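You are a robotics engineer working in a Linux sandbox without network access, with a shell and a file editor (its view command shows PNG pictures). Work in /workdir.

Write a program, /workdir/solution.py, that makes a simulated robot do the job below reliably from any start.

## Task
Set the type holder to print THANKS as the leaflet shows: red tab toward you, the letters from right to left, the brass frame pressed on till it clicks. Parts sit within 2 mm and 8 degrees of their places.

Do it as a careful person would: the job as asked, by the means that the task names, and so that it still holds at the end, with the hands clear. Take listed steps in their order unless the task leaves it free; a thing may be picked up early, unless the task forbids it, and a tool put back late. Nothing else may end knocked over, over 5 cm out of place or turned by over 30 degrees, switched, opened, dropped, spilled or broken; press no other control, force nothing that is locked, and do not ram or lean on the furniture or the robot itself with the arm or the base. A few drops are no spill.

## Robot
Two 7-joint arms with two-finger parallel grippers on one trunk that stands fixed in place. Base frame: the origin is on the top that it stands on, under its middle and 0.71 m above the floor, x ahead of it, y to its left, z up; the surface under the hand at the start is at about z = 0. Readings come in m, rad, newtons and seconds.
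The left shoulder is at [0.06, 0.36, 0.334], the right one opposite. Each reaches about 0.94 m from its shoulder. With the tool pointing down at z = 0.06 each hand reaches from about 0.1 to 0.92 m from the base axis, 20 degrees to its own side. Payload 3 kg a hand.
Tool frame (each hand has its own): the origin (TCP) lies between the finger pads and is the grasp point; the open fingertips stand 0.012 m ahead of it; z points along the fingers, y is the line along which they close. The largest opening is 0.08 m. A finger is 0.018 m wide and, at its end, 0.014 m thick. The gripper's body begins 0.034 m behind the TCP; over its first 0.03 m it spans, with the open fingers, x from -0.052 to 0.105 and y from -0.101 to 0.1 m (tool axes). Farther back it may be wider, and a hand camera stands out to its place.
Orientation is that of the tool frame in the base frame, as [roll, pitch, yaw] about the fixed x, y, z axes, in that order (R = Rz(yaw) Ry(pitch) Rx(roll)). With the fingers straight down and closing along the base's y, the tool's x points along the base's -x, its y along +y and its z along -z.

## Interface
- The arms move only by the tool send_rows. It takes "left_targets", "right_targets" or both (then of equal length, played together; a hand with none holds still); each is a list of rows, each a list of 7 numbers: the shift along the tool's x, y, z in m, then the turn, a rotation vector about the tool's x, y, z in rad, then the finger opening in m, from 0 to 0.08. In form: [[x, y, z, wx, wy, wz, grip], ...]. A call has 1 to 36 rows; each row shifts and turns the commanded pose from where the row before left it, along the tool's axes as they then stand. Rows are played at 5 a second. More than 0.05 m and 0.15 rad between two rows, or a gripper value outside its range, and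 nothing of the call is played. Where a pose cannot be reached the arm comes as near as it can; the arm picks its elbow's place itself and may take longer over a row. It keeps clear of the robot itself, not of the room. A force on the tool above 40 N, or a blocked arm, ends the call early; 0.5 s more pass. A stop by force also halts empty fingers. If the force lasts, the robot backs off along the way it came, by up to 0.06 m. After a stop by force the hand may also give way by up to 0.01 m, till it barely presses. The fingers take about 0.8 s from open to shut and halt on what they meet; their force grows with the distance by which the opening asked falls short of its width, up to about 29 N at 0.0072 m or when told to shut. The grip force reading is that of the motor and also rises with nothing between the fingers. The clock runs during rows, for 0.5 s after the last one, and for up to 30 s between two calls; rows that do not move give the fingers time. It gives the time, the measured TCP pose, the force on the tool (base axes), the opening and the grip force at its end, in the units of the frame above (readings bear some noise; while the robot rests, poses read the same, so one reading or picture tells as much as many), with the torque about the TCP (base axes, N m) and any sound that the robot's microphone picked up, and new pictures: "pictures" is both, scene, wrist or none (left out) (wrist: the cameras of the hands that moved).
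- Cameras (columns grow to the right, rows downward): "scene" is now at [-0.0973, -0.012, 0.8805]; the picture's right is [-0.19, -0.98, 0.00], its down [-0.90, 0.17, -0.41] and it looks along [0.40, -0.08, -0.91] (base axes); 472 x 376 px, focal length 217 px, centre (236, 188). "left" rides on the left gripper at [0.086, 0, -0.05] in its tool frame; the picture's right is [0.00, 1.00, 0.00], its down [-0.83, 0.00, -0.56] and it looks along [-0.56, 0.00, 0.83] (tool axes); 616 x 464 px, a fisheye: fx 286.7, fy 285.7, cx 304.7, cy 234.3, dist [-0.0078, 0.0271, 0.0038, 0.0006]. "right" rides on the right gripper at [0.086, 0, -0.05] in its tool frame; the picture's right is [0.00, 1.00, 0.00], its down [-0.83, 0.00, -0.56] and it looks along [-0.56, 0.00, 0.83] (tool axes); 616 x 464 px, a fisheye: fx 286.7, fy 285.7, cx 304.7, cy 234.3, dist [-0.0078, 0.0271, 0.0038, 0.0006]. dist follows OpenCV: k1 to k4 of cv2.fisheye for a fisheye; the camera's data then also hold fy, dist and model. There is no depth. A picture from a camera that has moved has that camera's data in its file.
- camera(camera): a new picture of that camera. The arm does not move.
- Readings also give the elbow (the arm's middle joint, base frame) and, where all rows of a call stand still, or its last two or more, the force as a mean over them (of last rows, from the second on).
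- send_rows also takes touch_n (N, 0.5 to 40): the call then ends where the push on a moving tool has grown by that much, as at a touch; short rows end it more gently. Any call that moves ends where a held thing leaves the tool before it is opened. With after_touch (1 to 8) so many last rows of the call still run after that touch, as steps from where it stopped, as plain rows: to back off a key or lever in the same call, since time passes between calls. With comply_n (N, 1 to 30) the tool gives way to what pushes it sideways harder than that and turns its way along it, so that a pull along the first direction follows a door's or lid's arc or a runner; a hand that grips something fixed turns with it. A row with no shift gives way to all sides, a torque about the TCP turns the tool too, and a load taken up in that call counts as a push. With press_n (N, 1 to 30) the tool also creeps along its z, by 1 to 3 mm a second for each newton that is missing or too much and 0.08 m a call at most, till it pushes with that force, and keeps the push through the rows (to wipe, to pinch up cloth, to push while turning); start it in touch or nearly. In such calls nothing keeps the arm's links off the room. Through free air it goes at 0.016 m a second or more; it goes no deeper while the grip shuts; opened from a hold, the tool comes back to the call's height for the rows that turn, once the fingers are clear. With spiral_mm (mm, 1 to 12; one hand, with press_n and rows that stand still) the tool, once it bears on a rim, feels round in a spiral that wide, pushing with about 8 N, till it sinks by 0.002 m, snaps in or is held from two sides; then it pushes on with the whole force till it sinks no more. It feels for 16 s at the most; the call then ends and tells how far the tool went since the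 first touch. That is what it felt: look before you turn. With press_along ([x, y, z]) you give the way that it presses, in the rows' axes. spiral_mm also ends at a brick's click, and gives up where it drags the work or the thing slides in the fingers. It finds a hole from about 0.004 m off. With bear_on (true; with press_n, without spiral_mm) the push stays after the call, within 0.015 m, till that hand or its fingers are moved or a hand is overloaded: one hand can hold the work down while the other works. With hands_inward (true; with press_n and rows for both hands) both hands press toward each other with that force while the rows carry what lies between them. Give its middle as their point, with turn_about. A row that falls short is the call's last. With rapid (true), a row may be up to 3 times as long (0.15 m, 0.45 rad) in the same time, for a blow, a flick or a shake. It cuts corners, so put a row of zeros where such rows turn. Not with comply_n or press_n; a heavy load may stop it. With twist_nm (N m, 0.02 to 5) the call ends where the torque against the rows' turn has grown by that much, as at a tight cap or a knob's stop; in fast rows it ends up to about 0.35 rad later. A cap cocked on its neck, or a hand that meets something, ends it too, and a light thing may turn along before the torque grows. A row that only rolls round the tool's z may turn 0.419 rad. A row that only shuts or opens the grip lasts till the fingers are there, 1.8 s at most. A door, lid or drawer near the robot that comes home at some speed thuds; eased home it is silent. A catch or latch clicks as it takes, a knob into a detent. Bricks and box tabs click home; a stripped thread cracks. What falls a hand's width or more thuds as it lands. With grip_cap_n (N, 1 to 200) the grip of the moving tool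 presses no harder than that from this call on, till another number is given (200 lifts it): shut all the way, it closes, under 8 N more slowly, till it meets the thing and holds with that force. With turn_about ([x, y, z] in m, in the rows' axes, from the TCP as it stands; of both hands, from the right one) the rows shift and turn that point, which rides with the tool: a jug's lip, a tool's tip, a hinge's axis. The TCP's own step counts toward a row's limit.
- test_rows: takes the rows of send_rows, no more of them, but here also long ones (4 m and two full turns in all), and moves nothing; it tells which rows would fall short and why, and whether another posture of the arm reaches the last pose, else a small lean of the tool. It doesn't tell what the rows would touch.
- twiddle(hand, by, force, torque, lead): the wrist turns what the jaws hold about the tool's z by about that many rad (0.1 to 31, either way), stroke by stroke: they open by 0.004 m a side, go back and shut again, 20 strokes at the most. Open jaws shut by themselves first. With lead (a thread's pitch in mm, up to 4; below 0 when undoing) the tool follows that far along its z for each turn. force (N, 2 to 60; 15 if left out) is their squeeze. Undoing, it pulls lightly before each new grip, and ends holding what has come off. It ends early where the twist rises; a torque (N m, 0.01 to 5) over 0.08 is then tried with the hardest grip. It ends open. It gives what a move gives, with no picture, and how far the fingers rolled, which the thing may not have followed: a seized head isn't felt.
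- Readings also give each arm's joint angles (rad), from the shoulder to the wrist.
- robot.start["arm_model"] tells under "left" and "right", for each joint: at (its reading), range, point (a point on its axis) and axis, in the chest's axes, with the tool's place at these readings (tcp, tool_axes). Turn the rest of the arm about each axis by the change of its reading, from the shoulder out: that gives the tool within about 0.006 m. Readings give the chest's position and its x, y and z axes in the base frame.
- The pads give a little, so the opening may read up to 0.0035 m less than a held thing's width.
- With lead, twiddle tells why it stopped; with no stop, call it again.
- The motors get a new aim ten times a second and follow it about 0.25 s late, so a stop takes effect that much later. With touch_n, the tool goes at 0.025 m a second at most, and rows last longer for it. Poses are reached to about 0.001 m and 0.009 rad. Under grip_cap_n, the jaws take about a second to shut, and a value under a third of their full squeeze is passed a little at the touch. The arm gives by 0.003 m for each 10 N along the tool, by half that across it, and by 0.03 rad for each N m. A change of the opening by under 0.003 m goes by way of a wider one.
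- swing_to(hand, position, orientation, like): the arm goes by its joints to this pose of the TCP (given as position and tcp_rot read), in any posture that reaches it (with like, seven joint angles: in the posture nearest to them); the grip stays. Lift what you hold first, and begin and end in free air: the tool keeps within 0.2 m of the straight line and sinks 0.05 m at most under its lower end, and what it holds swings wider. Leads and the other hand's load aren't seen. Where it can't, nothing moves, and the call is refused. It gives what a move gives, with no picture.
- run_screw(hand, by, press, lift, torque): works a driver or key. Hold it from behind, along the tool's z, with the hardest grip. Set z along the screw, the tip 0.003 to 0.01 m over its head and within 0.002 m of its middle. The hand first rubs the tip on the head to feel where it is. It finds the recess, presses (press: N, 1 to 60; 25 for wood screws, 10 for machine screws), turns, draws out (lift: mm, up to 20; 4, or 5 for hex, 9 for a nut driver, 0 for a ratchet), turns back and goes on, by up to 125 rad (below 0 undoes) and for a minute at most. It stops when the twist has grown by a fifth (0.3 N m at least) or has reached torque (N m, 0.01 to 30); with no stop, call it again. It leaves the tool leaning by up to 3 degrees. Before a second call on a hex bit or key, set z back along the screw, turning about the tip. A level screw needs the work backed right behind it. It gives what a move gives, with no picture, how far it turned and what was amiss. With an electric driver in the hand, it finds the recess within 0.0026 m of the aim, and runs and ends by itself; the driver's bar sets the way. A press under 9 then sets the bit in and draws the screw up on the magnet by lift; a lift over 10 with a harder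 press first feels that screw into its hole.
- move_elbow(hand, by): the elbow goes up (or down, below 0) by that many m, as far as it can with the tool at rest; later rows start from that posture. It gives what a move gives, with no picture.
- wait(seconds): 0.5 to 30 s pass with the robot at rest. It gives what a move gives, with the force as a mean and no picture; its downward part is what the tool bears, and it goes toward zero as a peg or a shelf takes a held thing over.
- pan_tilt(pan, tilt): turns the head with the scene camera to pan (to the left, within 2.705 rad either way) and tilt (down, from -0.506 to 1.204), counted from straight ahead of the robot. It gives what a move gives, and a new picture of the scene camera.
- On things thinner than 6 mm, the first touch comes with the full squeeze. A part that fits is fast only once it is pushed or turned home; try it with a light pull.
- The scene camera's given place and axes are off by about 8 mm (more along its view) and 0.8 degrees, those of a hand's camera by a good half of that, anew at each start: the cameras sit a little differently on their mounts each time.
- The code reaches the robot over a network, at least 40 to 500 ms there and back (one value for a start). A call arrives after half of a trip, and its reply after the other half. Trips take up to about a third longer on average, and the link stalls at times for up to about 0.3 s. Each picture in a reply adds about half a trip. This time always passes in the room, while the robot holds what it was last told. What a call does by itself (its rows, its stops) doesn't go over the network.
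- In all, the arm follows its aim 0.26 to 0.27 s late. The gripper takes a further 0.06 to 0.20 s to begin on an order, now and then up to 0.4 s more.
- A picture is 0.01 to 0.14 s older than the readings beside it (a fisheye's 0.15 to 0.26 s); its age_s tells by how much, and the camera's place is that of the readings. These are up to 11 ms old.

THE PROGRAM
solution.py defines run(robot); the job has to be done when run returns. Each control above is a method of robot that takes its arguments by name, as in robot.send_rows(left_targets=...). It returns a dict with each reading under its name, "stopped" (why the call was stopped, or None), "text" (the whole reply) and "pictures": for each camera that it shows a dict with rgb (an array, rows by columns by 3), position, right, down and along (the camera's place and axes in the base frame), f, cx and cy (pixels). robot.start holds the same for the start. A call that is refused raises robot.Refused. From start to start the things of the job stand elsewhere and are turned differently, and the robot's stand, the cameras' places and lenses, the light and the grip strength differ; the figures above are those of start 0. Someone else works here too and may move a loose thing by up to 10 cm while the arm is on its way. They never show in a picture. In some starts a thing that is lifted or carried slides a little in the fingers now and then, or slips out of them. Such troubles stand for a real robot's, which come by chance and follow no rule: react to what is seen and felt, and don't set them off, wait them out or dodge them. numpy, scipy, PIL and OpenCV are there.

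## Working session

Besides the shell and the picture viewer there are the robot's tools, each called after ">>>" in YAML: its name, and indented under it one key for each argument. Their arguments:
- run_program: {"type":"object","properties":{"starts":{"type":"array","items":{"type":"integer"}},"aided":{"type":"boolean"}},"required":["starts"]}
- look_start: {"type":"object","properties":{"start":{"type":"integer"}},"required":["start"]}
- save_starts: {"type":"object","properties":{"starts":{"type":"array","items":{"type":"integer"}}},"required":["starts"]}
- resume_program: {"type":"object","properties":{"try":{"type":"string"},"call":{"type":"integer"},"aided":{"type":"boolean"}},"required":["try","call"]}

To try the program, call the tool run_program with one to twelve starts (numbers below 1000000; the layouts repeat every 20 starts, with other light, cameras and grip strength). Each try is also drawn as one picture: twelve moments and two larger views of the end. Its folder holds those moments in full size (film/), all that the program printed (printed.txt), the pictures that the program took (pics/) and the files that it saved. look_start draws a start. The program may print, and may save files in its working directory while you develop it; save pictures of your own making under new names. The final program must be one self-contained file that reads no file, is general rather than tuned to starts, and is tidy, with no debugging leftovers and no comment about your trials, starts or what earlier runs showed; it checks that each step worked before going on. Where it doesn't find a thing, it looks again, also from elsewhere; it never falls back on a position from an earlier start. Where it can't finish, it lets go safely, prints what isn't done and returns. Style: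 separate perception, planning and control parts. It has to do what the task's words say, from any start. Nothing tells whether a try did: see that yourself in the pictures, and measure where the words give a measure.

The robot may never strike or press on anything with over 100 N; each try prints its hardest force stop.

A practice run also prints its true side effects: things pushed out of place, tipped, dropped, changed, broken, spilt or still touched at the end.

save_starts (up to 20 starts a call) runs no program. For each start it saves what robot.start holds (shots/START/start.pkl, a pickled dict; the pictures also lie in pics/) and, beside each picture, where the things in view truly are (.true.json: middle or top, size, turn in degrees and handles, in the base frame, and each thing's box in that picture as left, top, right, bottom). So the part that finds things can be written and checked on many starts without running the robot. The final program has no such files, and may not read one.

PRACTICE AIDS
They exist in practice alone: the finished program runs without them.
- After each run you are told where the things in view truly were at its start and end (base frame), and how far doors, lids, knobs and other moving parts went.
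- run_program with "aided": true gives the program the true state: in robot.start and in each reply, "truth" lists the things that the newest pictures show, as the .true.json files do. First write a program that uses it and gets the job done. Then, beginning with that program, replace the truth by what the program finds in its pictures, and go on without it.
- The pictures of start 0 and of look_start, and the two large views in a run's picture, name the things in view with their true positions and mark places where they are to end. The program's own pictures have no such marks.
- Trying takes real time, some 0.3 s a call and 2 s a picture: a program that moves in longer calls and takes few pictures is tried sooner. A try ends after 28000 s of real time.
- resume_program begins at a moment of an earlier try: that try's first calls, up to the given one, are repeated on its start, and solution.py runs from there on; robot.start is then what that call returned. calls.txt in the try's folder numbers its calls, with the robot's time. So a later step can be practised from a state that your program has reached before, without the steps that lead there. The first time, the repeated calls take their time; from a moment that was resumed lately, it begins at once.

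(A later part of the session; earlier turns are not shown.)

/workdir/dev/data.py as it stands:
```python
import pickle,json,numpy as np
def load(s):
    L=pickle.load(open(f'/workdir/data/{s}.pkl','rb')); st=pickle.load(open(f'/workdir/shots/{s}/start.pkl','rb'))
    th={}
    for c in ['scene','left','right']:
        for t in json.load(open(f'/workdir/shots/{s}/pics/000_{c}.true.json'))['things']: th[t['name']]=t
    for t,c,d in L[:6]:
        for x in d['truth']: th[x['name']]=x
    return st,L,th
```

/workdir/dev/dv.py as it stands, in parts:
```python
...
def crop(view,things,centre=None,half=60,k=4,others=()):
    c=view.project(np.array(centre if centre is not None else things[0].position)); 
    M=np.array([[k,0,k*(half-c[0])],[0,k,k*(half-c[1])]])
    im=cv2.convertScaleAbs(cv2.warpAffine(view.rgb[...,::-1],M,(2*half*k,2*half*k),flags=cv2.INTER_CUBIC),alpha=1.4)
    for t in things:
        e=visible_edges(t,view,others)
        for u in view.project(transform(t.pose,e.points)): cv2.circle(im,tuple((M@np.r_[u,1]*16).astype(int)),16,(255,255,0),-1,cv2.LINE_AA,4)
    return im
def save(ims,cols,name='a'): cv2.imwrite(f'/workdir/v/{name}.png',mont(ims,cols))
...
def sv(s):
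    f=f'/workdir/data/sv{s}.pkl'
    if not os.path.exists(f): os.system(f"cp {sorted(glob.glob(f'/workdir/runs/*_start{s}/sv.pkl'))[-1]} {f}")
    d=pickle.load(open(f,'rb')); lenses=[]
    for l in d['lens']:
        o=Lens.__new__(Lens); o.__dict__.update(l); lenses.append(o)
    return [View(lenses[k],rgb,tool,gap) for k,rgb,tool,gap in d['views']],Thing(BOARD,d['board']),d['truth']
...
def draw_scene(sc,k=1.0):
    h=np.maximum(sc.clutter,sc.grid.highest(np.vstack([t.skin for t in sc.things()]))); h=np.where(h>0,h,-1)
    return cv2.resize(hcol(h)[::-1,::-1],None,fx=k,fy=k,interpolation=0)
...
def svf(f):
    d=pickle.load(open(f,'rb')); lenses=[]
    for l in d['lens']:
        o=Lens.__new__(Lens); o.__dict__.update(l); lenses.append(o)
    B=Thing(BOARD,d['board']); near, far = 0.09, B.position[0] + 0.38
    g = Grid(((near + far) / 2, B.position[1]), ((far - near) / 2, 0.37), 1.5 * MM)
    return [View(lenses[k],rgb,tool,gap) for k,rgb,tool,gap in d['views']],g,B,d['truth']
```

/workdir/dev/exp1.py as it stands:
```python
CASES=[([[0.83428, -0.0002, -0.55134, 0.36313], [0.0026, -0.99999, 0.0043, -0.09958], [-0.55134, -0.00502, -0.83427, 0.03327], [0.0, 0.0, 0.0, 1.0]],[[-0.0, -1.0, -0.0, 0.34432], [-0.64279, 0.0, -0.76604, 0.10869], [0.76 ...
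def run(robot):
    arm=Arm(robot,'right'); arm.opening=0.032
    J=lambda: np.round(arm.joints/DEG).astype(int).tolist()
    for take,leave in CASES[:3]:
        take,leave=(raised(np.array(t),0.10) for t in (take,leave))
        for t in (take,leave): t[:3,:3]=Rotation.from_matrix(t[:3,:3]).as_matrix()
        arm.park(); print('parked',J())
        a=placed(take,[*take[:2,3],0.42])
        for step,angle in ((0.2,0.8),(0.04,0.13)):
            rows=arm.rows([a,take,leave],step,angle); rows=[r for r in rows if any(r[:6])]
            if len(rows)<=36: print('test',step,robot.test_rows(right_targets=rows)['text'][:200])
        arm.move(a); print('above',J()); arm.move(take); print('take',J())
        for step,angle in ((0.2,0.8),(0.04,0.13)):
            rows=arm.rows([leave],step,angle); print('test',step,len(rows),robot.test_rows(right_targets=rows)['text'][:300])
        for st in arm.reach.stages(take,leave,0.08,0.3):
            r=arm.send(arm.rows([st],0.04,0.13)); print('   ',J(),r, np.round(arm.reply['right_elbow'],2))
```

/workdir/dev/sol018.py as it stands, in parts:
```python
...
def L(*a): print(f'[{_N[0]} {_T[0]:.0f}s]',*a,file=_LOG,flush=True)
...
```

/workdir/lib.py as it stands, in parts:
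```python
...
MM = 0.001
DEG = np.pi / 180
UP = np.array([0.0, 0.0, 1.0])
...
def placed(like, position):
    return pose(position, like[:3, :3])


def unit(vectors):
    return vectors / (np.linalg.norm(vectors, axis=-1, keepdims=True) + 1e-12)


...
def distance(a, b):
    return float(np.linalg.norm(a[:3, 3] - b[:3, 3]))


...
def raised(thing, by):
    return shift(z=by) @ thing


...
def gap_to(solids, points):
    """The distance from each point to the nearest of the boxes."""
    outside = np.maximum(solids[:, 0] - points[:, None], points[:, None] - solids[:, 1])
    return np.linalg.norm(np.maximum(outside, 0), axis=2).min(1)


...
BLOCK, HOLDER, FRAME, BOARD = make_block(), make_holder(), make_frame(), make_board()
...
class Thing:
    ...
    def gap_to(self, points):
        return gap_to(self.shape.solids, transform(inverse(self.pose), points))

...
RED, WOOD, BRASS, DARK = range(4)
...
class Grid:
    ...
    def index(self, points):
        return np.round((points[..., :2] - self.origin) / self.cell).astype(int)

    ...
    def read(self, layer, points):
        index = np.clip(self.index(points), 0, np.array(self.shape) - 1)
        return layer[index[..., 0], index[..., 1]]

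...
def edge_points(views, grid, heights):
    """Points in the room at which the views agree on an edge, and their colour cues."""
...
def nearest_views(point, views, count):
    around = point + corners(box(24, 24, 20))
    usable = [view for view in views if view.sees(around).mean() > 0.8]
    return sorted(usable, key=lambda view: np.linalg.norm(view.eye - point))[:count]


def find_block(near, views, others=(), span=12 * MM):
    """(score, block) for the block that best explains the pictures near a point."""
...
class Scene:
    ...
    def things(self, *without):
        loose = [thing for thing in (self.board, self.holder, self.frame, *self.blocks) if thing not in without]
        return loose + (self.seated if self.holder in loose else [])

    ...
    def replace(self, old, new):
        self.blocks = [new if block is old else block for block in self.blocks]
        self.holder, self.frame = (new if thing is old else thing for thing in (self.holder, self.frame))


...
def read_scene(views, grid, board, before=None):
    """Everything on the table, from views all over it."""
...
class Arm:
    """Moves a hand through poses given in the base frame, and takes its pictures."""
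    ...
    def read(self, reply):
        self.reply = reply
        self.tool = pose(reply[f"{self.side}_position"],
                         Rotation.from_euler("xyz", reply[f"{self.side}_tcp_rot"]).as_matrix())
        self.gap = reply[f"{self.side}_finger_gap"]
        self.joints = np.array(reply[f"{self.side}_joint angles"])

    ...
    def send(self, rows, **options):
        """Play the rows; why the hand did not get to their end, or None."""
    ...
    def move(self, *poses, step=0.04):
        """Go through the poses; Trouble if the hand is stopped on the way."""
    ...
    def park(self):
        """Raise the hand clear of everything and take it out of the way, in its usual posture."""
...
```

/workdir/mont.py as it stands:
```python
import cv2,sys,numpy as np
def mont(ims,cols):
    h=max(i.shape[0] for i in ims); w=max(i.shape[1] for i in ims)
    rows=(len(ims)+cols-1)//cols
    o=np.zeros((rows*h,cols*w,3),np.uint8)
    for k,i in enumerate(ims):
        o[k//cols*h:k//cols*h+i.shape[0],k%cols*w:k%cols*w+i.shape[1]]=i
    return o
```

>>> resume_program:
  try: "034_start66"
  call: 55
  aided: true

```text
start 66: the program ran to its end; ended at 168 s after 44 calls; force stops 0; side effects: none; picture: runs/035_start66/film.png
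truly, at the start (base frame, m): type holder middle [0.245, 0.01, 0.023], turned -90.0 degrees; letter t block middle [0.472, 0.069, 0.014], turned 112.0 degrees; letter h block middle [0.184, -0.109, 0.026], turned -68.0 degrees; letter a block middle [0.325, 0.154, 0.014], turned -98.0 degrees; letter n block middle [0.357, 0.079, 0.026], turned -179.0 degrees; letter k block middle [0.311, -0.019, 0.026], turned 32.0 degrees; letter s block middle [0.324, -0.149, 0.012], turned 165.0 degrees; brass frame middle [0.173, 0.01, 0.02], turned -90.0 degrees; stamp leaflet middle [0.609, 0.136, 0.133], turned -88.0 degrees; flask lid middle [0.717, -0.138, 0.147], turned -90.0 degrees; phone stand middle [0.402, -0.223, 0.037], turned -114.0 degrees; frosted glass bowl middle [0.693, -0.32, 0.021], turned -90.0 degrees; vacuum flask middle [0.717, -0.138, 0.073], turned -90.0 degrees; remote control middle [0.679, -0.192, 0.007], turned -99.0 degrees; olive gel pen cap middle [0.4, 0.164, 0.004], turned 81.0 degrees; frosted gel pen cap middle [0.319, 0.187, 0.004], turned -102.0 degrees
truly, at the end (base frame, m): type holder middle [0.245, 0.01, 0.023], turned -90.0 degrees; letter t block middle [0.472, 0.069, 0.014], turned 112.0 degrees; letter h block middle [0.184, -0.109, 0.026], turned -68.0 degrees; letter a block middle [0.325, 0.154, 0.014], turned -98.0 degrees; letter n block middle [0.357, 0.079, 0.026], turned -179.0 degrees; letter k block middle [0.311, -0.019, 0.026], turned 32.0 degrees; letter s block middle [0.324, -0.149, 0.012], turned 165.0 degrees; brass frame middle [0.173, 0.01, 0.02], turned -90.0 degrees; letter e block middle [0.33, 0.04, 0.026], turned -90.0 degrees; olive gel pen cap middle [0.4, 0.164, 0.004], turned 81.0 degrees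; letter l block middle [0.393, -0.02, 0.026], turned -90.0 degrees; frosted gel pen cap middle [0.319, 0.187, 0.004], turned -102.0 degrees; stamp work board middle [0.285, 0.01, 0.006], turned -90.0 degrees; thick marker cap middle [0.292, 0.213, 0.007], turned -125.0 degrees; peach gel pen cap middle [0.307, 0.244, 0.005], turned -170.0 degrees; rollerball cap middle [0.254, 0.208, 0.005], turned 12.0 degrees
truly, parts that move: pen button slides from 0 (shut) to 5 (open) mm: -0 at the start, -0 to -0 on the way, -0 at the end
parked [0, -42, -31, 138, -21, 80, -21]
test 0.2 every row is in reach
above [87, -18, -49, 117, 8, 100, -139]
take [85, 19, -52, 135, 34, 69, -171]
test 0.2 3 every row is in reach
test 0.04 17 every row is in reach
    [94, 14, -56, 140, 36, 54, -158] None [ 0.12 -0.24  0.63]
    [101, 11, -57, 144, 34, 40, -141] None [ 0.11 -0.24  0.63]
    [111, 14, -61, 144, 28, 32, -120] None [ 0.08 -0.22  0.63]
    [120, 23, -65, 141, 25, 33, -99] None [ 0.05 -0.18  0.61]
    [126, 36, -67, 133, 24, 43, -83] None [-0.   -0.14  0.57]
    [124, 46, -65, 122, 21, 58, -68] None [-0.02 -0.11  0.53]
    [116, 53, -61, 105, 18, 77, -55] None [ 0.   -0.08  0.49]
    [105, 60, -54, 85, 16, 98, -43] None [ 0.05 -0.06  0.45]
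parked [0, -42, -31, 138, -20, 80, -21]
test 0.2 every row is in reach
above [87, -19, -48, 118, 8, 99, -137]
take [86, 18, -52, 136, 34, 68, -170]
test 0.2 3 every row is in reach
test 0.04 18 every row is in reach
    [93, 11, -54, 143, 35, 51, -155] None [ 0.12 -0.25  0.63]
    [100, 8, -54, 147, 32, 37, -134] None [ 0.11 -0.26  0.64]
    [112, 12, -60, 147, 25, 29, -110] None [ 0.09 -0.24  0.64]
    [123, 21, -66, 143, 21, 33, -87] None [ 0.04 -0.2   0.61]
    [126, 33, -66, 134, 20, 46, -70] None [ 0.01 -0.15  0.58]
    [123, 43, -63, 121, 21, 64, -56] None [-0.01 -0.11  0.54]
    [115, 52, -59, 104, 21, 84, -44] None [ 0.01 -0.08  0.5 ]
    [105, 60, -55, 85, 24, 105, -33] None [ 0.05 -0.05  0.45]
parked [0, -42, -32, 138, -20, 80, -21]
test 0.2 every row is in reach
above [82, -19, -43, 120, 5, 96, -138]
take [82, 13, -47, 139, 28, 60, -166]
test 0.2 3 every row is in reach
test 0.04 15 every row is in reach
    [87, 9, -47, 143, 27, 45, -151] None [ 0.12 -0.26  0.64]
    [94, 10, -48, 145, 20, 32, -130] None [ 0.11 -0.25  0.63]
    [107, 16, -56, 143, 10, 28, -105] None [ 0.09 -0.22  0.63]
    [117, 28, -62, 136, 8, 34, -86] None [ 0.05 -0.16  0.6 ]
    [119, 40, -61, 125, 7, 48, -72] None [ 0.01 -0.12  0.55]
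    [116, 52, -59, 109, 8, 67, -62] None [ 0.01 -0.08  0.49]
    [104, 59, -51, 87, 3, 90, -51] None [ 0.05 -0.06  0.45]
```

```bash
cd /workdir && python - <<'E'
s=open('dev/exp1.py').read()
s=s[:s.index('def run')]+'''
def run(robot):
    arm=Arm(robot,'right'); arm.opening=0.032
    J=lambda: np.round(arm.joints/DEG).astype(int).tolist()
    for (take,leave),lift in itertools.product([CASES[0],CASES[3],CASES[4]],(0,1)):
        take,leave=(raised(np.array(t),0.045) for t in (take,leave))
        for t in (take,leave): t[:3,:3]=Rotation.from_matrix(t[:3,:3]).as_matrix()
        arm.park(); arm.opening=0.032
        a=placed(take,[*take[:2,3],0.42])
        arm.move(a,take); print('take',J(),np.round(arm.reply['right_elbow'],2))
        if lift:
            arm.read(robot.move_elbow(hand='right',by=0.1)); print('lifted',J(),np.round(arm.reply['right_elbow'],2),distance(arm.tool,arm.aim))
        for step,angle in ((0.2,0.8),(0.04,0.13)):
            rows=arm.rows([leave],step,angle); print('test',step,len(rows),robot.test_rows(right_targets=rows)['text'][:100])
        r=arm.send(arm.rows([leave],0.04,0.13)); print('   ',J(),r, np.round(arm.reply['right_elbow'],2))
'''
open('dev/exp1.py','w').write(s)
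E
cat lib.py dev/exp1.py > solution.py
```

```text
(no output)
```

>>> resume_program:
  try: "034_start66"
  call: 187
  aided: true

```text
start 66: the program ran to its end; ended at 497 s after 42 calls; force stops 0; side effects: none; picture: runs/036_start66/film.png
truly, at the start (base frame, m): type holder middle [0.245, 0.01, 0.023], turned -90.0 degrees; letter t block middle [0.472, 0.069, 0.014], turned 112.0 degrees; letter h block middle [0.184, -0.109, 0.026], turned -68.0 degrees; letter a block middle [0.325, 0.154, 0.014], turned -98.0 degrees; letter n block middle [0.357, 0.079, 0.026], turned -179.0 degrees; letter k block middle [0.311, -0.019, 0.026], turned 32.0 degrees; letter s block middle [0.324, -0.149, 0.012], turned 165.0 degrees; brass frame middle [0.173, 0.01, 0.02], turned -90.0 degrees; stamp leaflet middle [0.609, 0.136, 0.133], turned -88.0 degrees; flask lid middle [0.717, -0.138, 0.147], turned -90.0 degrees; phone stand middle [0.402, -0.223, 0.037], turned -114.0 degrees; frosted glass bowl middle [0.693, -0.32, 0.021], turned -90.0 degrees; vacuum flask middle [0.717, -0.138, 0.073], turned -90.0 degrees; remote control middle [0.679, -0.192, 0.007], turned -99.0 degrees; olive gel pen cap middle [0.4, 0.164, 0.004], turned 81.0 degrees; frosted gel pen cap middle [0.319, 0.187, 0.004], turned -102.0 degrees
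truly, at the end (base frame, m): type holder middle [0.244, 0.01, 0.023], turned -91.0 degrees; letter t block middle [0.248, -0.048, 0.036], turned -90.0 degrees; letter h block middle [0.248, -0.025, 0.036], turned -90.0 degrees; letter a block middle [0.248, -0.002, 0.036], turned -91.0 degrees; letter n block middle [0.249, 0.022, 0.036], turned 89.0 degrees; letter k block middle [0.249, 0.045, 0.036], turned -90.0 degrees; letter s block middle [0.361, -0.099, 0.024], turned -90.0 degrees; brass frame middle [0.173, 0.01, 0.02], turned -90.0 degrees; letter e block middle [0.33, 0.04, 0.026], turned -90.0 degrees; olive gel pen cap middle [0.4, 0.164, 0.004], turned 81.0 degrees; frosted gel pen cap middle [0.319, 0.187, 0.004], turned -102.0 degrees; stamp work board middle [0.285, 0.01, 0.006], turned -90.0 degrees; letter l block middle [0.393, -0.02, 0.026], turned -90.0 degrees; thick marker cap middle [0.292, 0.213, 0.007], turned -125.0 degrees; rollerball cap middle [0.254, 0.208, 0.005], turned 12.0 degrees; peach gel pen cap middle [0.307, 0.244, 0.005], turned -170.0 degrees
take [82, 27, -47, 134, 42, 66, -178] [ 0.14 -0.17  0.59]
test 0.2 3 every row is in reach
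test 0.04 17 every row is in reach
    [101, 62, -46, 85, 14, 93, -39] None [ 0.06 -0.05  0.44]
take [83, 27, -47, 134, 41, 66, -178] [ 0.14 -0.18  0.59]
lifted [61, 20, -26, 136, 31, 60, -170] [ 0.18 -0.22  0.6 ] 0.0034785341740452133
test 0.2 3 every row is in reach
test 0.04 17 every row is in reach
    [100, 61, -46, 85, 14, 92, -39] None [ 0.06 -0.05  0.43]
take [81, 28, -46, 133, 42, 66, -178] [ 0.15 -0.17  0.59]
test 0.2 3 every row is in reach
test 0.04 16 every row is in reach
    [105, 57, -50, 100, 2, 77, -50] None [ 0.05 -0.06  0.46]
take [81, 28, -46, 133, 41, 65, -178] [ 0.15 -0.18  0.58]
lifted [59, 21, -24, 135, 31, 59, -170] [ 0.18 -0.22  0.6 ] 0.003755782208808293
test 0.2 3 every row is in reach
test 0.04 16 every row is in reach
    [106, 60, -51, 100, 5, 77, -52] None [ 0.04 -0.06  0.45]
take [78, 19, -33, 139, 37, 48, -163] [ 0.14 -0.21  0.61]
test 0.2 3 every row is in reach
test 0.04 15 every row is in reach
    [102, 60, -43, 87, 1, 88, -45] None [ 0.06 -0.05  0.44]
take [78, 19, -32, 139, 37, 48, -163] [ 0.14 -0.21  0.61]
lifted [54, 16, -10, 140, 28, 44, -156] [ 0.17 -0.23  0.62] 0.0019411852049714062
test 0.2 3 every row is in reach
test 0.04 15 every row is in reach
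    [100, 57, -39, 88, -3, 87, -42] None [ 0.06 -0.06  0.45]
```

```bash
cd /workdir && python - <<'E'
s=open('dev/exp1.py').read()
s=s.replace("arm.move(a,take);","print('T',[robot.test_rows(right_targets=[r for r in arm.rows([take,leave],0.2,0.8) if any(r[:6])])['text'][:100]]); arm.move(take);")
open('dev/exp1.py','w').write(s)
E
cat lib.py dev/exp1.py > solution.py
```

```text
(no output)
```

>>> resume_program:
  try: "034_start66"
  call: 187
  aided: true

```text
start 66: the program ran to its end; ended at 473 s after 49 calls; force stops 0; side effects: none; picture: runs/037_start66/film.png
truly, at the start (base frame, m): type holder middle [0.245, 0.01, 0.023], turned -90.0 degrees; letter t block middle [0.472, 0.069, 0.014], turned 112.0 degrees; letter h block middle [0.184, -0.109, 0.026], turned -68.0 degrees; letter a block middle [0.325, 0.154, 0.014], turned -98.0 degrees; letter n block middle [0.357, 0.079, 0.026], turned -179.0 degrees; letter k block middle [0.311, -0.019, 0.026], turned 32.0 degrees; letter s block middle [0.324, -0.149, 0.012], turned 165.0 degrees; brass frame middle [0.173, 0.01, 0.02], turned -90.0 degrees; stamp leaflet middle [0.609, 0.136, 0.133], turned -88.0 degrees; flask lid middle [0.717, -0.138, 0.147], turned -90.0 degrees; phone stand middle [0.402, -0.223, 0.037], turned -114.0 degrees; frosted glass bowl middle [0.693, -0.32, 0.021], turned -90.0 degrees; vacuum flask middle [0.717, -0.138, 0.073], turned -90.0 degrees; remote control middle [0.679, -0.192, 0.007], turned -99.0 degrees; olive gel pen cap middle [0.4, 0.164, 0.004], turned 81.0 degrees; frosted gel pen cap middle [0.319, 0.187, 0.004], turned -102.0 degrees
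truly, at the end (base frame, m): type holder middle [0.244, 0.01, 0.023], turned -91.0 degrees; letter t block middle [0.248, -0.048, 0.036], turned -90.0 degrees; letter h block middle [0.248, -0.025, 0.036], turned -90.0 degrees; letter a block middle [0.248, -0.002, 0.036], turned -91.0 degrees; letter n block middle [0.249, 0.022, 0.036], turned 89.0 degrees; letter k block middle [0.249, 0.045, 0.036], turned -90.0 degrees; letter s block middle [0.361, -0.099, 0.024], turned -90.0 degrees; brass frame middle [0.173, 0.01, 0.02], turned -90.0 degrees; letter e block middle [0.33, 0.04, 0.026], turned -90.0 degrees; olive gel pen cap middle [0.4, 0.164, 0.004], turned 81.0 degrees; frosted gel pen cap middle [0.319, 0.187, 0.004], turned -102.0 degrees; stamp work board middle [0.285, 0.01, 0.006], turned -90.0 degrees; letter l block middle [0.393, -0.02, 0.026], turned -90.0 degrees; thick marker cap middle [0.292, 0.213, 0.007], turned -125.0 degrees; rollerball cap middle [0.254, 0.208, 0.005], turned 12.0 degrees; peach gel pen cap middle [0.307, 0.244, 0.005], turned -170.0 degrees
T ['every row is in reach']
take [149, -39, -120, 136, -19, 55, -132] [ 0.29 -0.41  0.56]
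test 0.2 3 right hand would fall short: row 3 (row 3: joint 1, 2 at its end (1 is at the shoulder); short by 0.
test 0.04 17 right hand would fall short: row 12, 13, 14, 15, 16, 17 (row 12: joint 1 at its end (1 is at the sho
    [164, -94, -93, 124, -100, 111, -14] out of reach [ 0.39 -0.37  0.31]
T ['every row is in reach']
take [149, -39, -119, 136, -19, 56, -132] [ 0.29 -0.42  0.56]
lifted [158, -31, -127, 136, -8, 54, -140] [ 0.27 -0.37  0.58] 0.003672083877037445
test 0.2 3 right hand would fall short: row 3 (row 3: joint 1, 2 at its end (1 is at the shoulder); short by 0.
test 0.04 17 right hand would fall short: row 12, 13, 14, 15, 16, 17 (row 12: joint 1 at its end (1 is at the sho
    [164, -97, -92, 124, -102, 113, -14] out of reach [ 0.39 -0.37  0.29]
T ['every row is in reach']
take [149, -39, -120, 135, -19, 56, -132] [ 0.3  -0.42  0.56]
test 0.2 3 right hand would fall short: row 3 (row 3: joint 1 at its end (1 is at the shoulder); short by 0.039
test 0.04 16 right hand would fall short: row 13, 14, 15, 16 (row 13: joint 1 at its end (1 is at the shoulder); 
    [164, -99, -91, 123, -109, 124, -21] out of reach [ 0.38 -0.37  0.28]
T ['every row is in reach']
take [150, -39, -120, 135, -20, 55, -132] [ 0.3  -0.41  0.55]
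lifted [159, -32, -128, 136, -9, 53, -140] [ 0.28 -0.37  0.58] 0.001898920746108338
test 0.2 3 right hand would fall short: row 3 (row 3: joint 1, 2 at its end (1 is at the shoulder); short by 0.
test 0.04 16 right hand would fall short: row 13, 14, 15, 16 (row 13: joint 1, 2 at its end (1 is at the shoulder
    [164, -97, -91, 123, -108, 123, -21] out of reach [ 0.38 -0.37  0.29]
T ['every row is in reach']
take [91, 22, -45, 139, 43, 51, -167] [ 0.12 -0.18  0.61]
test 0.2 3 every row is in reach
test 0.04 15 every row is in reach
    [101, 60, -43, 87, 0, 88, -45] None [ 0.06 -0.05  0.44]
T ['every row is in reach']
take [89, 23, -43, 139, 43, 51, -167] [ 0.12 -0.18  0.6 ]
lifted [82, 20, -36, 139, 39, 48, -164] [ 0.13 -0.2   0.61] 0.002378697122375821
test 0.2 3 every row is in reach
test 0.04 15 every row is in reach
    [102, 59, -43, 88, 0, 87, -44] None [ 0.05 -0.05  0.45]
```

```bash
cd /workdir/dev && export OMP_NUM_THREADS=1 && cat > t24.py <<'E'
from dv import *
V,g,B,T=svf('/workdir/runs/034_start60/sv2.pkl')
t0=time.time(); sc=read_scene(V,g,B); print(time.time()-t0)
im=draw_scene(sc,1.5); i,j=g.index(np.array([0.546,-0.146])); cv2.circle(im,(int((g.shape[1]-j)*1.5),int((g.shape[0]-i)*1.5)),12,(255,255,255),1)
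p=np.array([0.546,-0.146,0.014])
vs=nearest_views(p,V,6)
ims=[crop(v,[],p,60,3) for v in vs]
print(find_block(p,V,sc.things(B))[0], T['stamp leaflet'])
cv2.imwrite('/workdir/v/b.png',im); save(ims,3)
E
python t24.py
```

```text
9.577443838119507
0.4403593424902455 {'name': 'stamp leaflet', 'centre': [0.637, 0.089, 0.133], 'size': [0.42, 0.193, 0.265], 'yaw': -90.0, 'tilt': 0, 'foot_top_z': [0.0, 0.265]}
```

View /workdir/v/a.png

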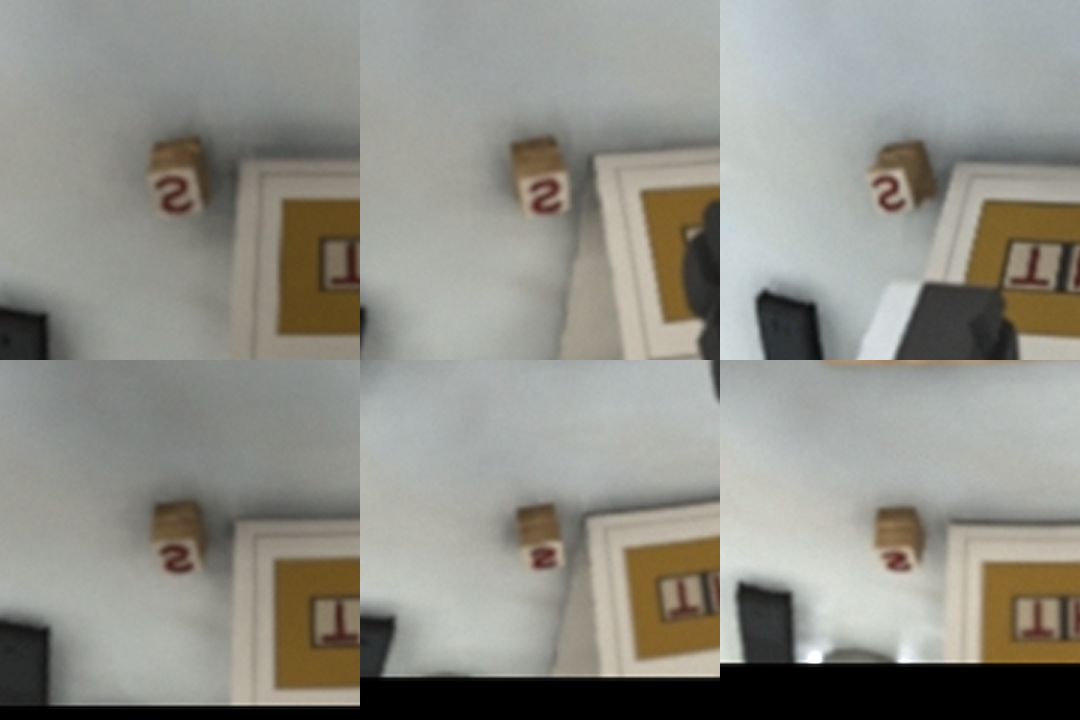

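View /workdir/v/b.png

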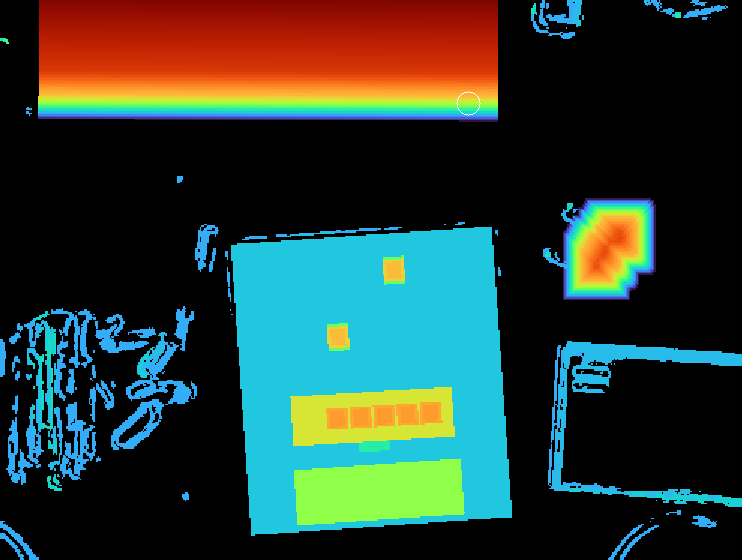

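```bash
cd /workdir/dev && export OMP_NUM_THREADS=1 && cat > t25.py <<'E'
from dv import *
import sys
fs=sorted(glob.glob('/workdir/runs/034_start*/sv.pkl'))+['/workdir/runs/034_start60/sv2.pkl']+sorted(glob.glob('/workdir/runs/026_start*/sv.pkl'))+sorted(glob.glob('/workdir/runs/021_start*/sv.pkl'))
for f in fs[int(sys.argv[1])::2]:
    name=f.split('/')[-2]+'_'+f.split('/')[-1][:-4]
    V,g,B,T=svf(f)
    p,c=edge_points(V,g,np.r_[-6:54:2, 54:130:3]*MM)
    pickle.dump((p,c,g,B.pose,T),open(f'/workdir/data/ep_{name}.pkl','wb'))
E
python t25.py 0 & python t25.py 1; wait; ls ../data/ep_* | wc -l; python - <<'E'
from dv import *
V,g,B,T=svf('/workdir/runs/034_start60/sv2.pkl')
save([V[i].rgb[...,::-1].astype('u1') for i in (1,2,6,7)],2)
E
```

```text
32
```

View /workdir/v/a.png

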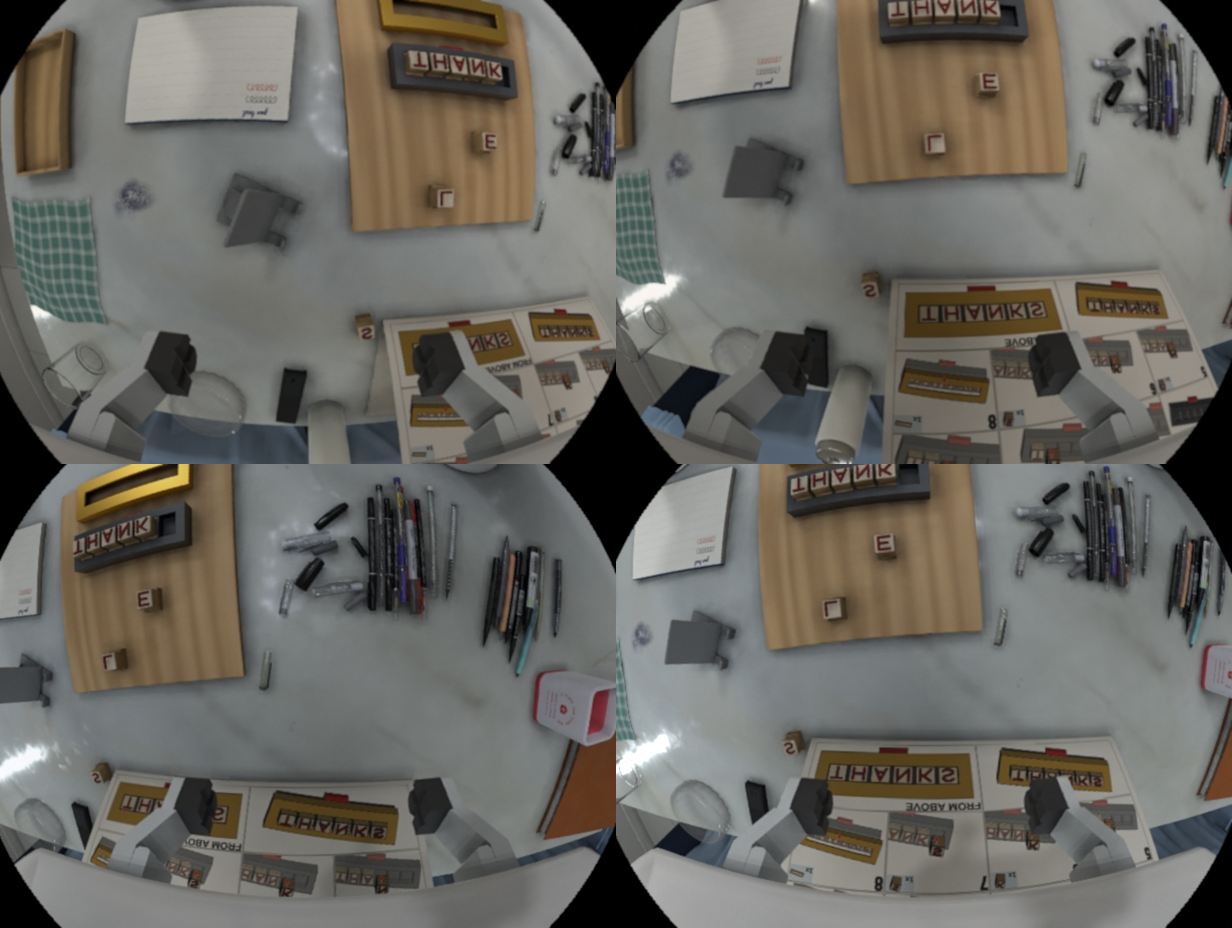

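```bash
cd /workdir/dev && export OMP_NUM_THREADS=1 && cat > t26.py <<'E'
from dv import *
ims=[]
for f in sorted(glob.glob('/workdir/data/ep_*')):
    p,c,g,B,T=pickle.load(open(f,'rb')); B=Thing(BOARD,B); L=T.get('stamp leaflet')
    if not L: print(f,'no truth'); continue
    keep=(p[:, 2] > 20 * MM) & (B.gap_to(p * (1, 1, 0)) > 30 * MM); points=p[keep]; cu=c[keep]
    best = np.zeros(0, bool)
    for picks in np.random.default_rng(0).integers(len(points) or 1, size=(300 * (len(points) > 0), 3)):
        normal = unit(np.cross(*(points[picks[1:]] - points[picks[0]])))
        if 0.1 < abs(normal[2]) < 0.8:
            best = max(best, np.abs((points - points[picks[0]]) @ normal) < 2.5 * MM, key=np.sum)
    middle = points[best].mean(0); normal = np.linalg.svd(points[best] - middle, full_matrices=False)[2][2]
    best=np.abs((points - middle) @ normal) < 2 * MM
    middle = points[best].mean(0); normal = np.linalg.svd(points[best] - middle, full_matrices=False)[2][2]
    along = unit(np.cross(normal, UP)); along*=np.sign(along[1])
    hi=best&(points[:,2]>45*MM); s=(points[hi]-L['centre'])@along*1e3
    br=hi&(cu[:,BRASS]>0.25); sb=(points[br]-L['centre'])@along*1e3
    back=np.cross(along,UP); 
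    foot=middle-back*((0-middle[2])*normal[2]/(normal@back)); 
    print(f[17:-4],best.sum(),hi.sum(),'lo',np.percentile(s,[0,.2,.5,1,2]).round(),'hi',np.percentile(s,[98,99,99.5,99.8,100]).round(),'brass',np.percentile(sb,[1,99]).round() if len(sb) else '', 'slope %.1f'%np.degrees(np.arccos(abs(normal[2]))),'foot %.1f'%((foot-L['centre'])@back*1e3),L['size'])
    im=np.zeros((140,520,3),'u1'); q=points[best]; u=((q-L['centre'])@along*1e3+260).astype(int); k=(u>=0)&(u<520); im[(135-q[k,2]*1e3).astype(int),u[k]]=255; im[:,[50,470],2]=255; ims.append(im)
save(ims[:24],3)
E
python t26.py
```

```text
021_start24_sv 3352 2180 lo [-204. -203. -202. -201. -200.] hi [160. 169. 174. 192. 194.] brass [-191.  173.] slope 60.5 foot -98.6 [0.42, 0.193, 0.265]
021_start26_sv 3753 2552 lo [-212. -211. -203. -201. -197.] hi [167. 176. 190. 201. 212.] brass [-189.  172.] slope 59.7 foot -100.2 [0.42, 0.193, 0.265]
021_start27_sv 2631 1646 lo [-202. -197. -195. -191. -185.] hi [171. 187. 189. 190. 199.] brass [-190.  170.] slope 59.6 foot -100.3 [0.42, 0.193, 0.265]
021_start28_sv 4127 2904 lo [-213. -212. -211. -208. -202.] hi [167. 174. 189. 191. 192.] brass [-191.  172.] slope 60.1 foot -99.5 [0.42, 0.193, 0.265]
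021_start30_sv 3214 2263 lo [-203. -202. -202. -200. -198.] hi [167. 185. 189. 191. 191.] brass [-190.  169.] slope 60.2 foot -100.6 [0.42, 0.193, 0.265]
021_start34_sv 4574 3265 lo [-212. -210. -203. -201. -198.] hi [171. 181. 187. 189. 191.] brass [-190.  173.] slope 59.9 foot -100.5 [0.42, 0.193, 0.265]
021_start35_sv 3463 2654 lo [-580. -572. -203. -201. -198.] hi [144. 149. 150. 152. 153.] brass [-190.  151.] slope 59.2 foot -101.3 [0.42, 0.193, 0.265]
021_start38_sv 3767 2735 lo [-213. -209. -202. -201. -199.] hi [144. 151. 154. 155. 158.] brass [-191.  144.] slope 59.9 foot -99.4 [0.42, 0.193, 0.265]
021_start39_sv 3645 2536 lo [-212. -210. -203. -202. -198.] hi [172. 182. 187. 188. 194.] brass [-184.  173.] slope 59.6 foot -99.8 [0.42, 0.193, 0.265]
026_start40_sv 2832 1756 lo [-203. -202. -200. -199. -194.] hi [167. 175. 182. 188. 203.] brass [-184.  171.] slope 60.9 foot -99.8 [0.42, 0.193, 0.265]
026_start41_sv 2719 1750 lo [-205. -204. -203. -202. -200.] hi [139. 151. 164. 170. 171.] brass [-192.   91.] slope 59.5 foot -100.0 [0.42, 0.193, 0.265]
026_start42_sv 4172 2925 lo [-213. -211. -210. -205. -201.] hi [168. 190. 193. 197. 213.] brass [-190.  171.] slope 59.4 foot -100.8 [0.42, 0.193, 0.265]
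026_start43_sv 4200 2943 lo [-211. -204. -202. -201. -199.] hi [170. 175. 189. 202. 208.] brass [-190.  174.] slope 60.0 foot -100.1 [0.42, 0.193, 0.265]
026_start44_sv 3057 2009 lo [-204. -203. -202. -201. -199.] hi [167. 174. 180. 182. 194.] brass [-191.  173.] slope 59.6 foot -99.9 [0.42, 0.193, 0.265]
026_start45_sv 3753 2565 lo [-211. -204. -203. -199. -196.] hi [167. 182. 194. 197. 200.] brass [-183.  169.] slope 59.7 foot -99.5 [0.42, 0.193, 0.265]
026_start49_sv 3543 2504 lo [-212. -211. -210. -204. -201.] hi [135. 139. 140. 142. 144.] brass [-191.  139.] slope 58.9 foot -100.4 [0.42, 0.193, 0.265]
026_start51_sv 3842 2734 lo [-211. -204. -203. -202. -200.] hi [126. 129. 131. 132. 134.] brass [-191.  128.] slope 59.8 foot -100.9 [0.42, 0.193, 0.265]
026_start52_sv 3173 2037 lo [-214. -210. -208. -202. -200.] hi [156. 163. 182. 195. 197.] brass [-190.  161.] slope 59.6 foot -101.1 [0.42, 0.193, 0.265]
026_start53_sv 4595 3331 lo [-204. -203. -202. -201. -199.] hi [160. 163. 165. 166. 168.] brass [-191.  167.] slope 59.7 foot -100.5 [0.42, 0.193, 0.265]
026_start56_sv 554 456 lo [-575. -575. -573. -572. -447.] hi [133. 137. 139. 140. 140.] brass [-177.  138.] slope 56.7 foot -100.6 [0.42, 0.193, 0.265]
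026_start59_sv 2849 1990 lo [-205. -204. -203. -201. -200.] hi [187. 197. 201. 206. 209.] brass [-182.  166.] slope 60.3 foot -99.1 [0.42, 0.193, 0.265]
034_start60_sv 2824 1742 lo [-204. -204. -202. -202. -198.] hi [167. 170. 173. 191. 192.] brass [-183.  170.] slope 59.7 foot -100.4 [0.42, 0.193, 0.265]
034_start60_sv2 2006 1287 lo [-211. -207. -204. -203. -200.] hi [191. 196. 201. 211. 212.] brass [-190.  172.] slope 58.8 foot -101.3 [0.42, 0.193, 0.265]
034_start61_sv 3830 2546 lo [-204. -204. -203. -201. -199.] hi [154. 161. 165. 167. 169.] brass [-191.  168.] slope 60.2 foot -100.2 [0.42, 0.193, 0.265]
034_start62_sv 3771 2514 lo [-210. -203. -201. -198. -193.] hi [174. 189. 195. 196. 199.] brass [-190.  173.] slope 59.5 foot -100.5 [0.42, 0.193, 0.265]
034_start63_sv 4395 3247 lo [-203. -202. -201. -199. -196.] hi [181. 199. 202. 205. 211.] brass [-191.  174.] slope 59.5 foot -100.9 [0.42, 0.193, 0.265]
034_start64_sv 3507 2388 lo [-203. -203. -202. -201. -199.] hi [170. 179. 190. 192. 196.] brass [-190.  170.] slope 59.5 foot -99.5 [0.42, 0.193, 0.265]
034_start65_sv 3784 2688 lo [-204. -204. -203. -202. -199.] hi [167. 190. 196. 208. 214.] brass [-191.  171.] slope 59.4 foot -99.9 [0.42, 0.193, 0.265]
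034_start66_sv 4944 3647 lo [-211. -210. -204. -202. -200.] hi [182. 191. 200. 202. 203.] brass [-190.  172.] slope 59.6 foot -100.6 [0.42, 0.193, 0.265]
034_start72_sv 3953 2697 lo [-210. -207. -203. -201. -199.] hi [165. 172. 181. 185. 189.] brass [-191.  174.] slope 59.9 foot -100.7 [0.42, 0.193, 0.265]
034_start76_sv 1949 1063 lo [-212. -200. -199. -194. -191.] hi [134. 136. 137. 138. 139.] brass [-191.  138.] slope 59.6 foot -100.9 [0.42, 0.193, 0.265]
034_start79_sv 4043 2842 lo [-212. -210. -206. -203. -197.] hi [167. 185. 196. 199. 203.] brass [-184.  169.] slope 59.9 foot -99.3 [0.42, 0.193, 0.265]
```

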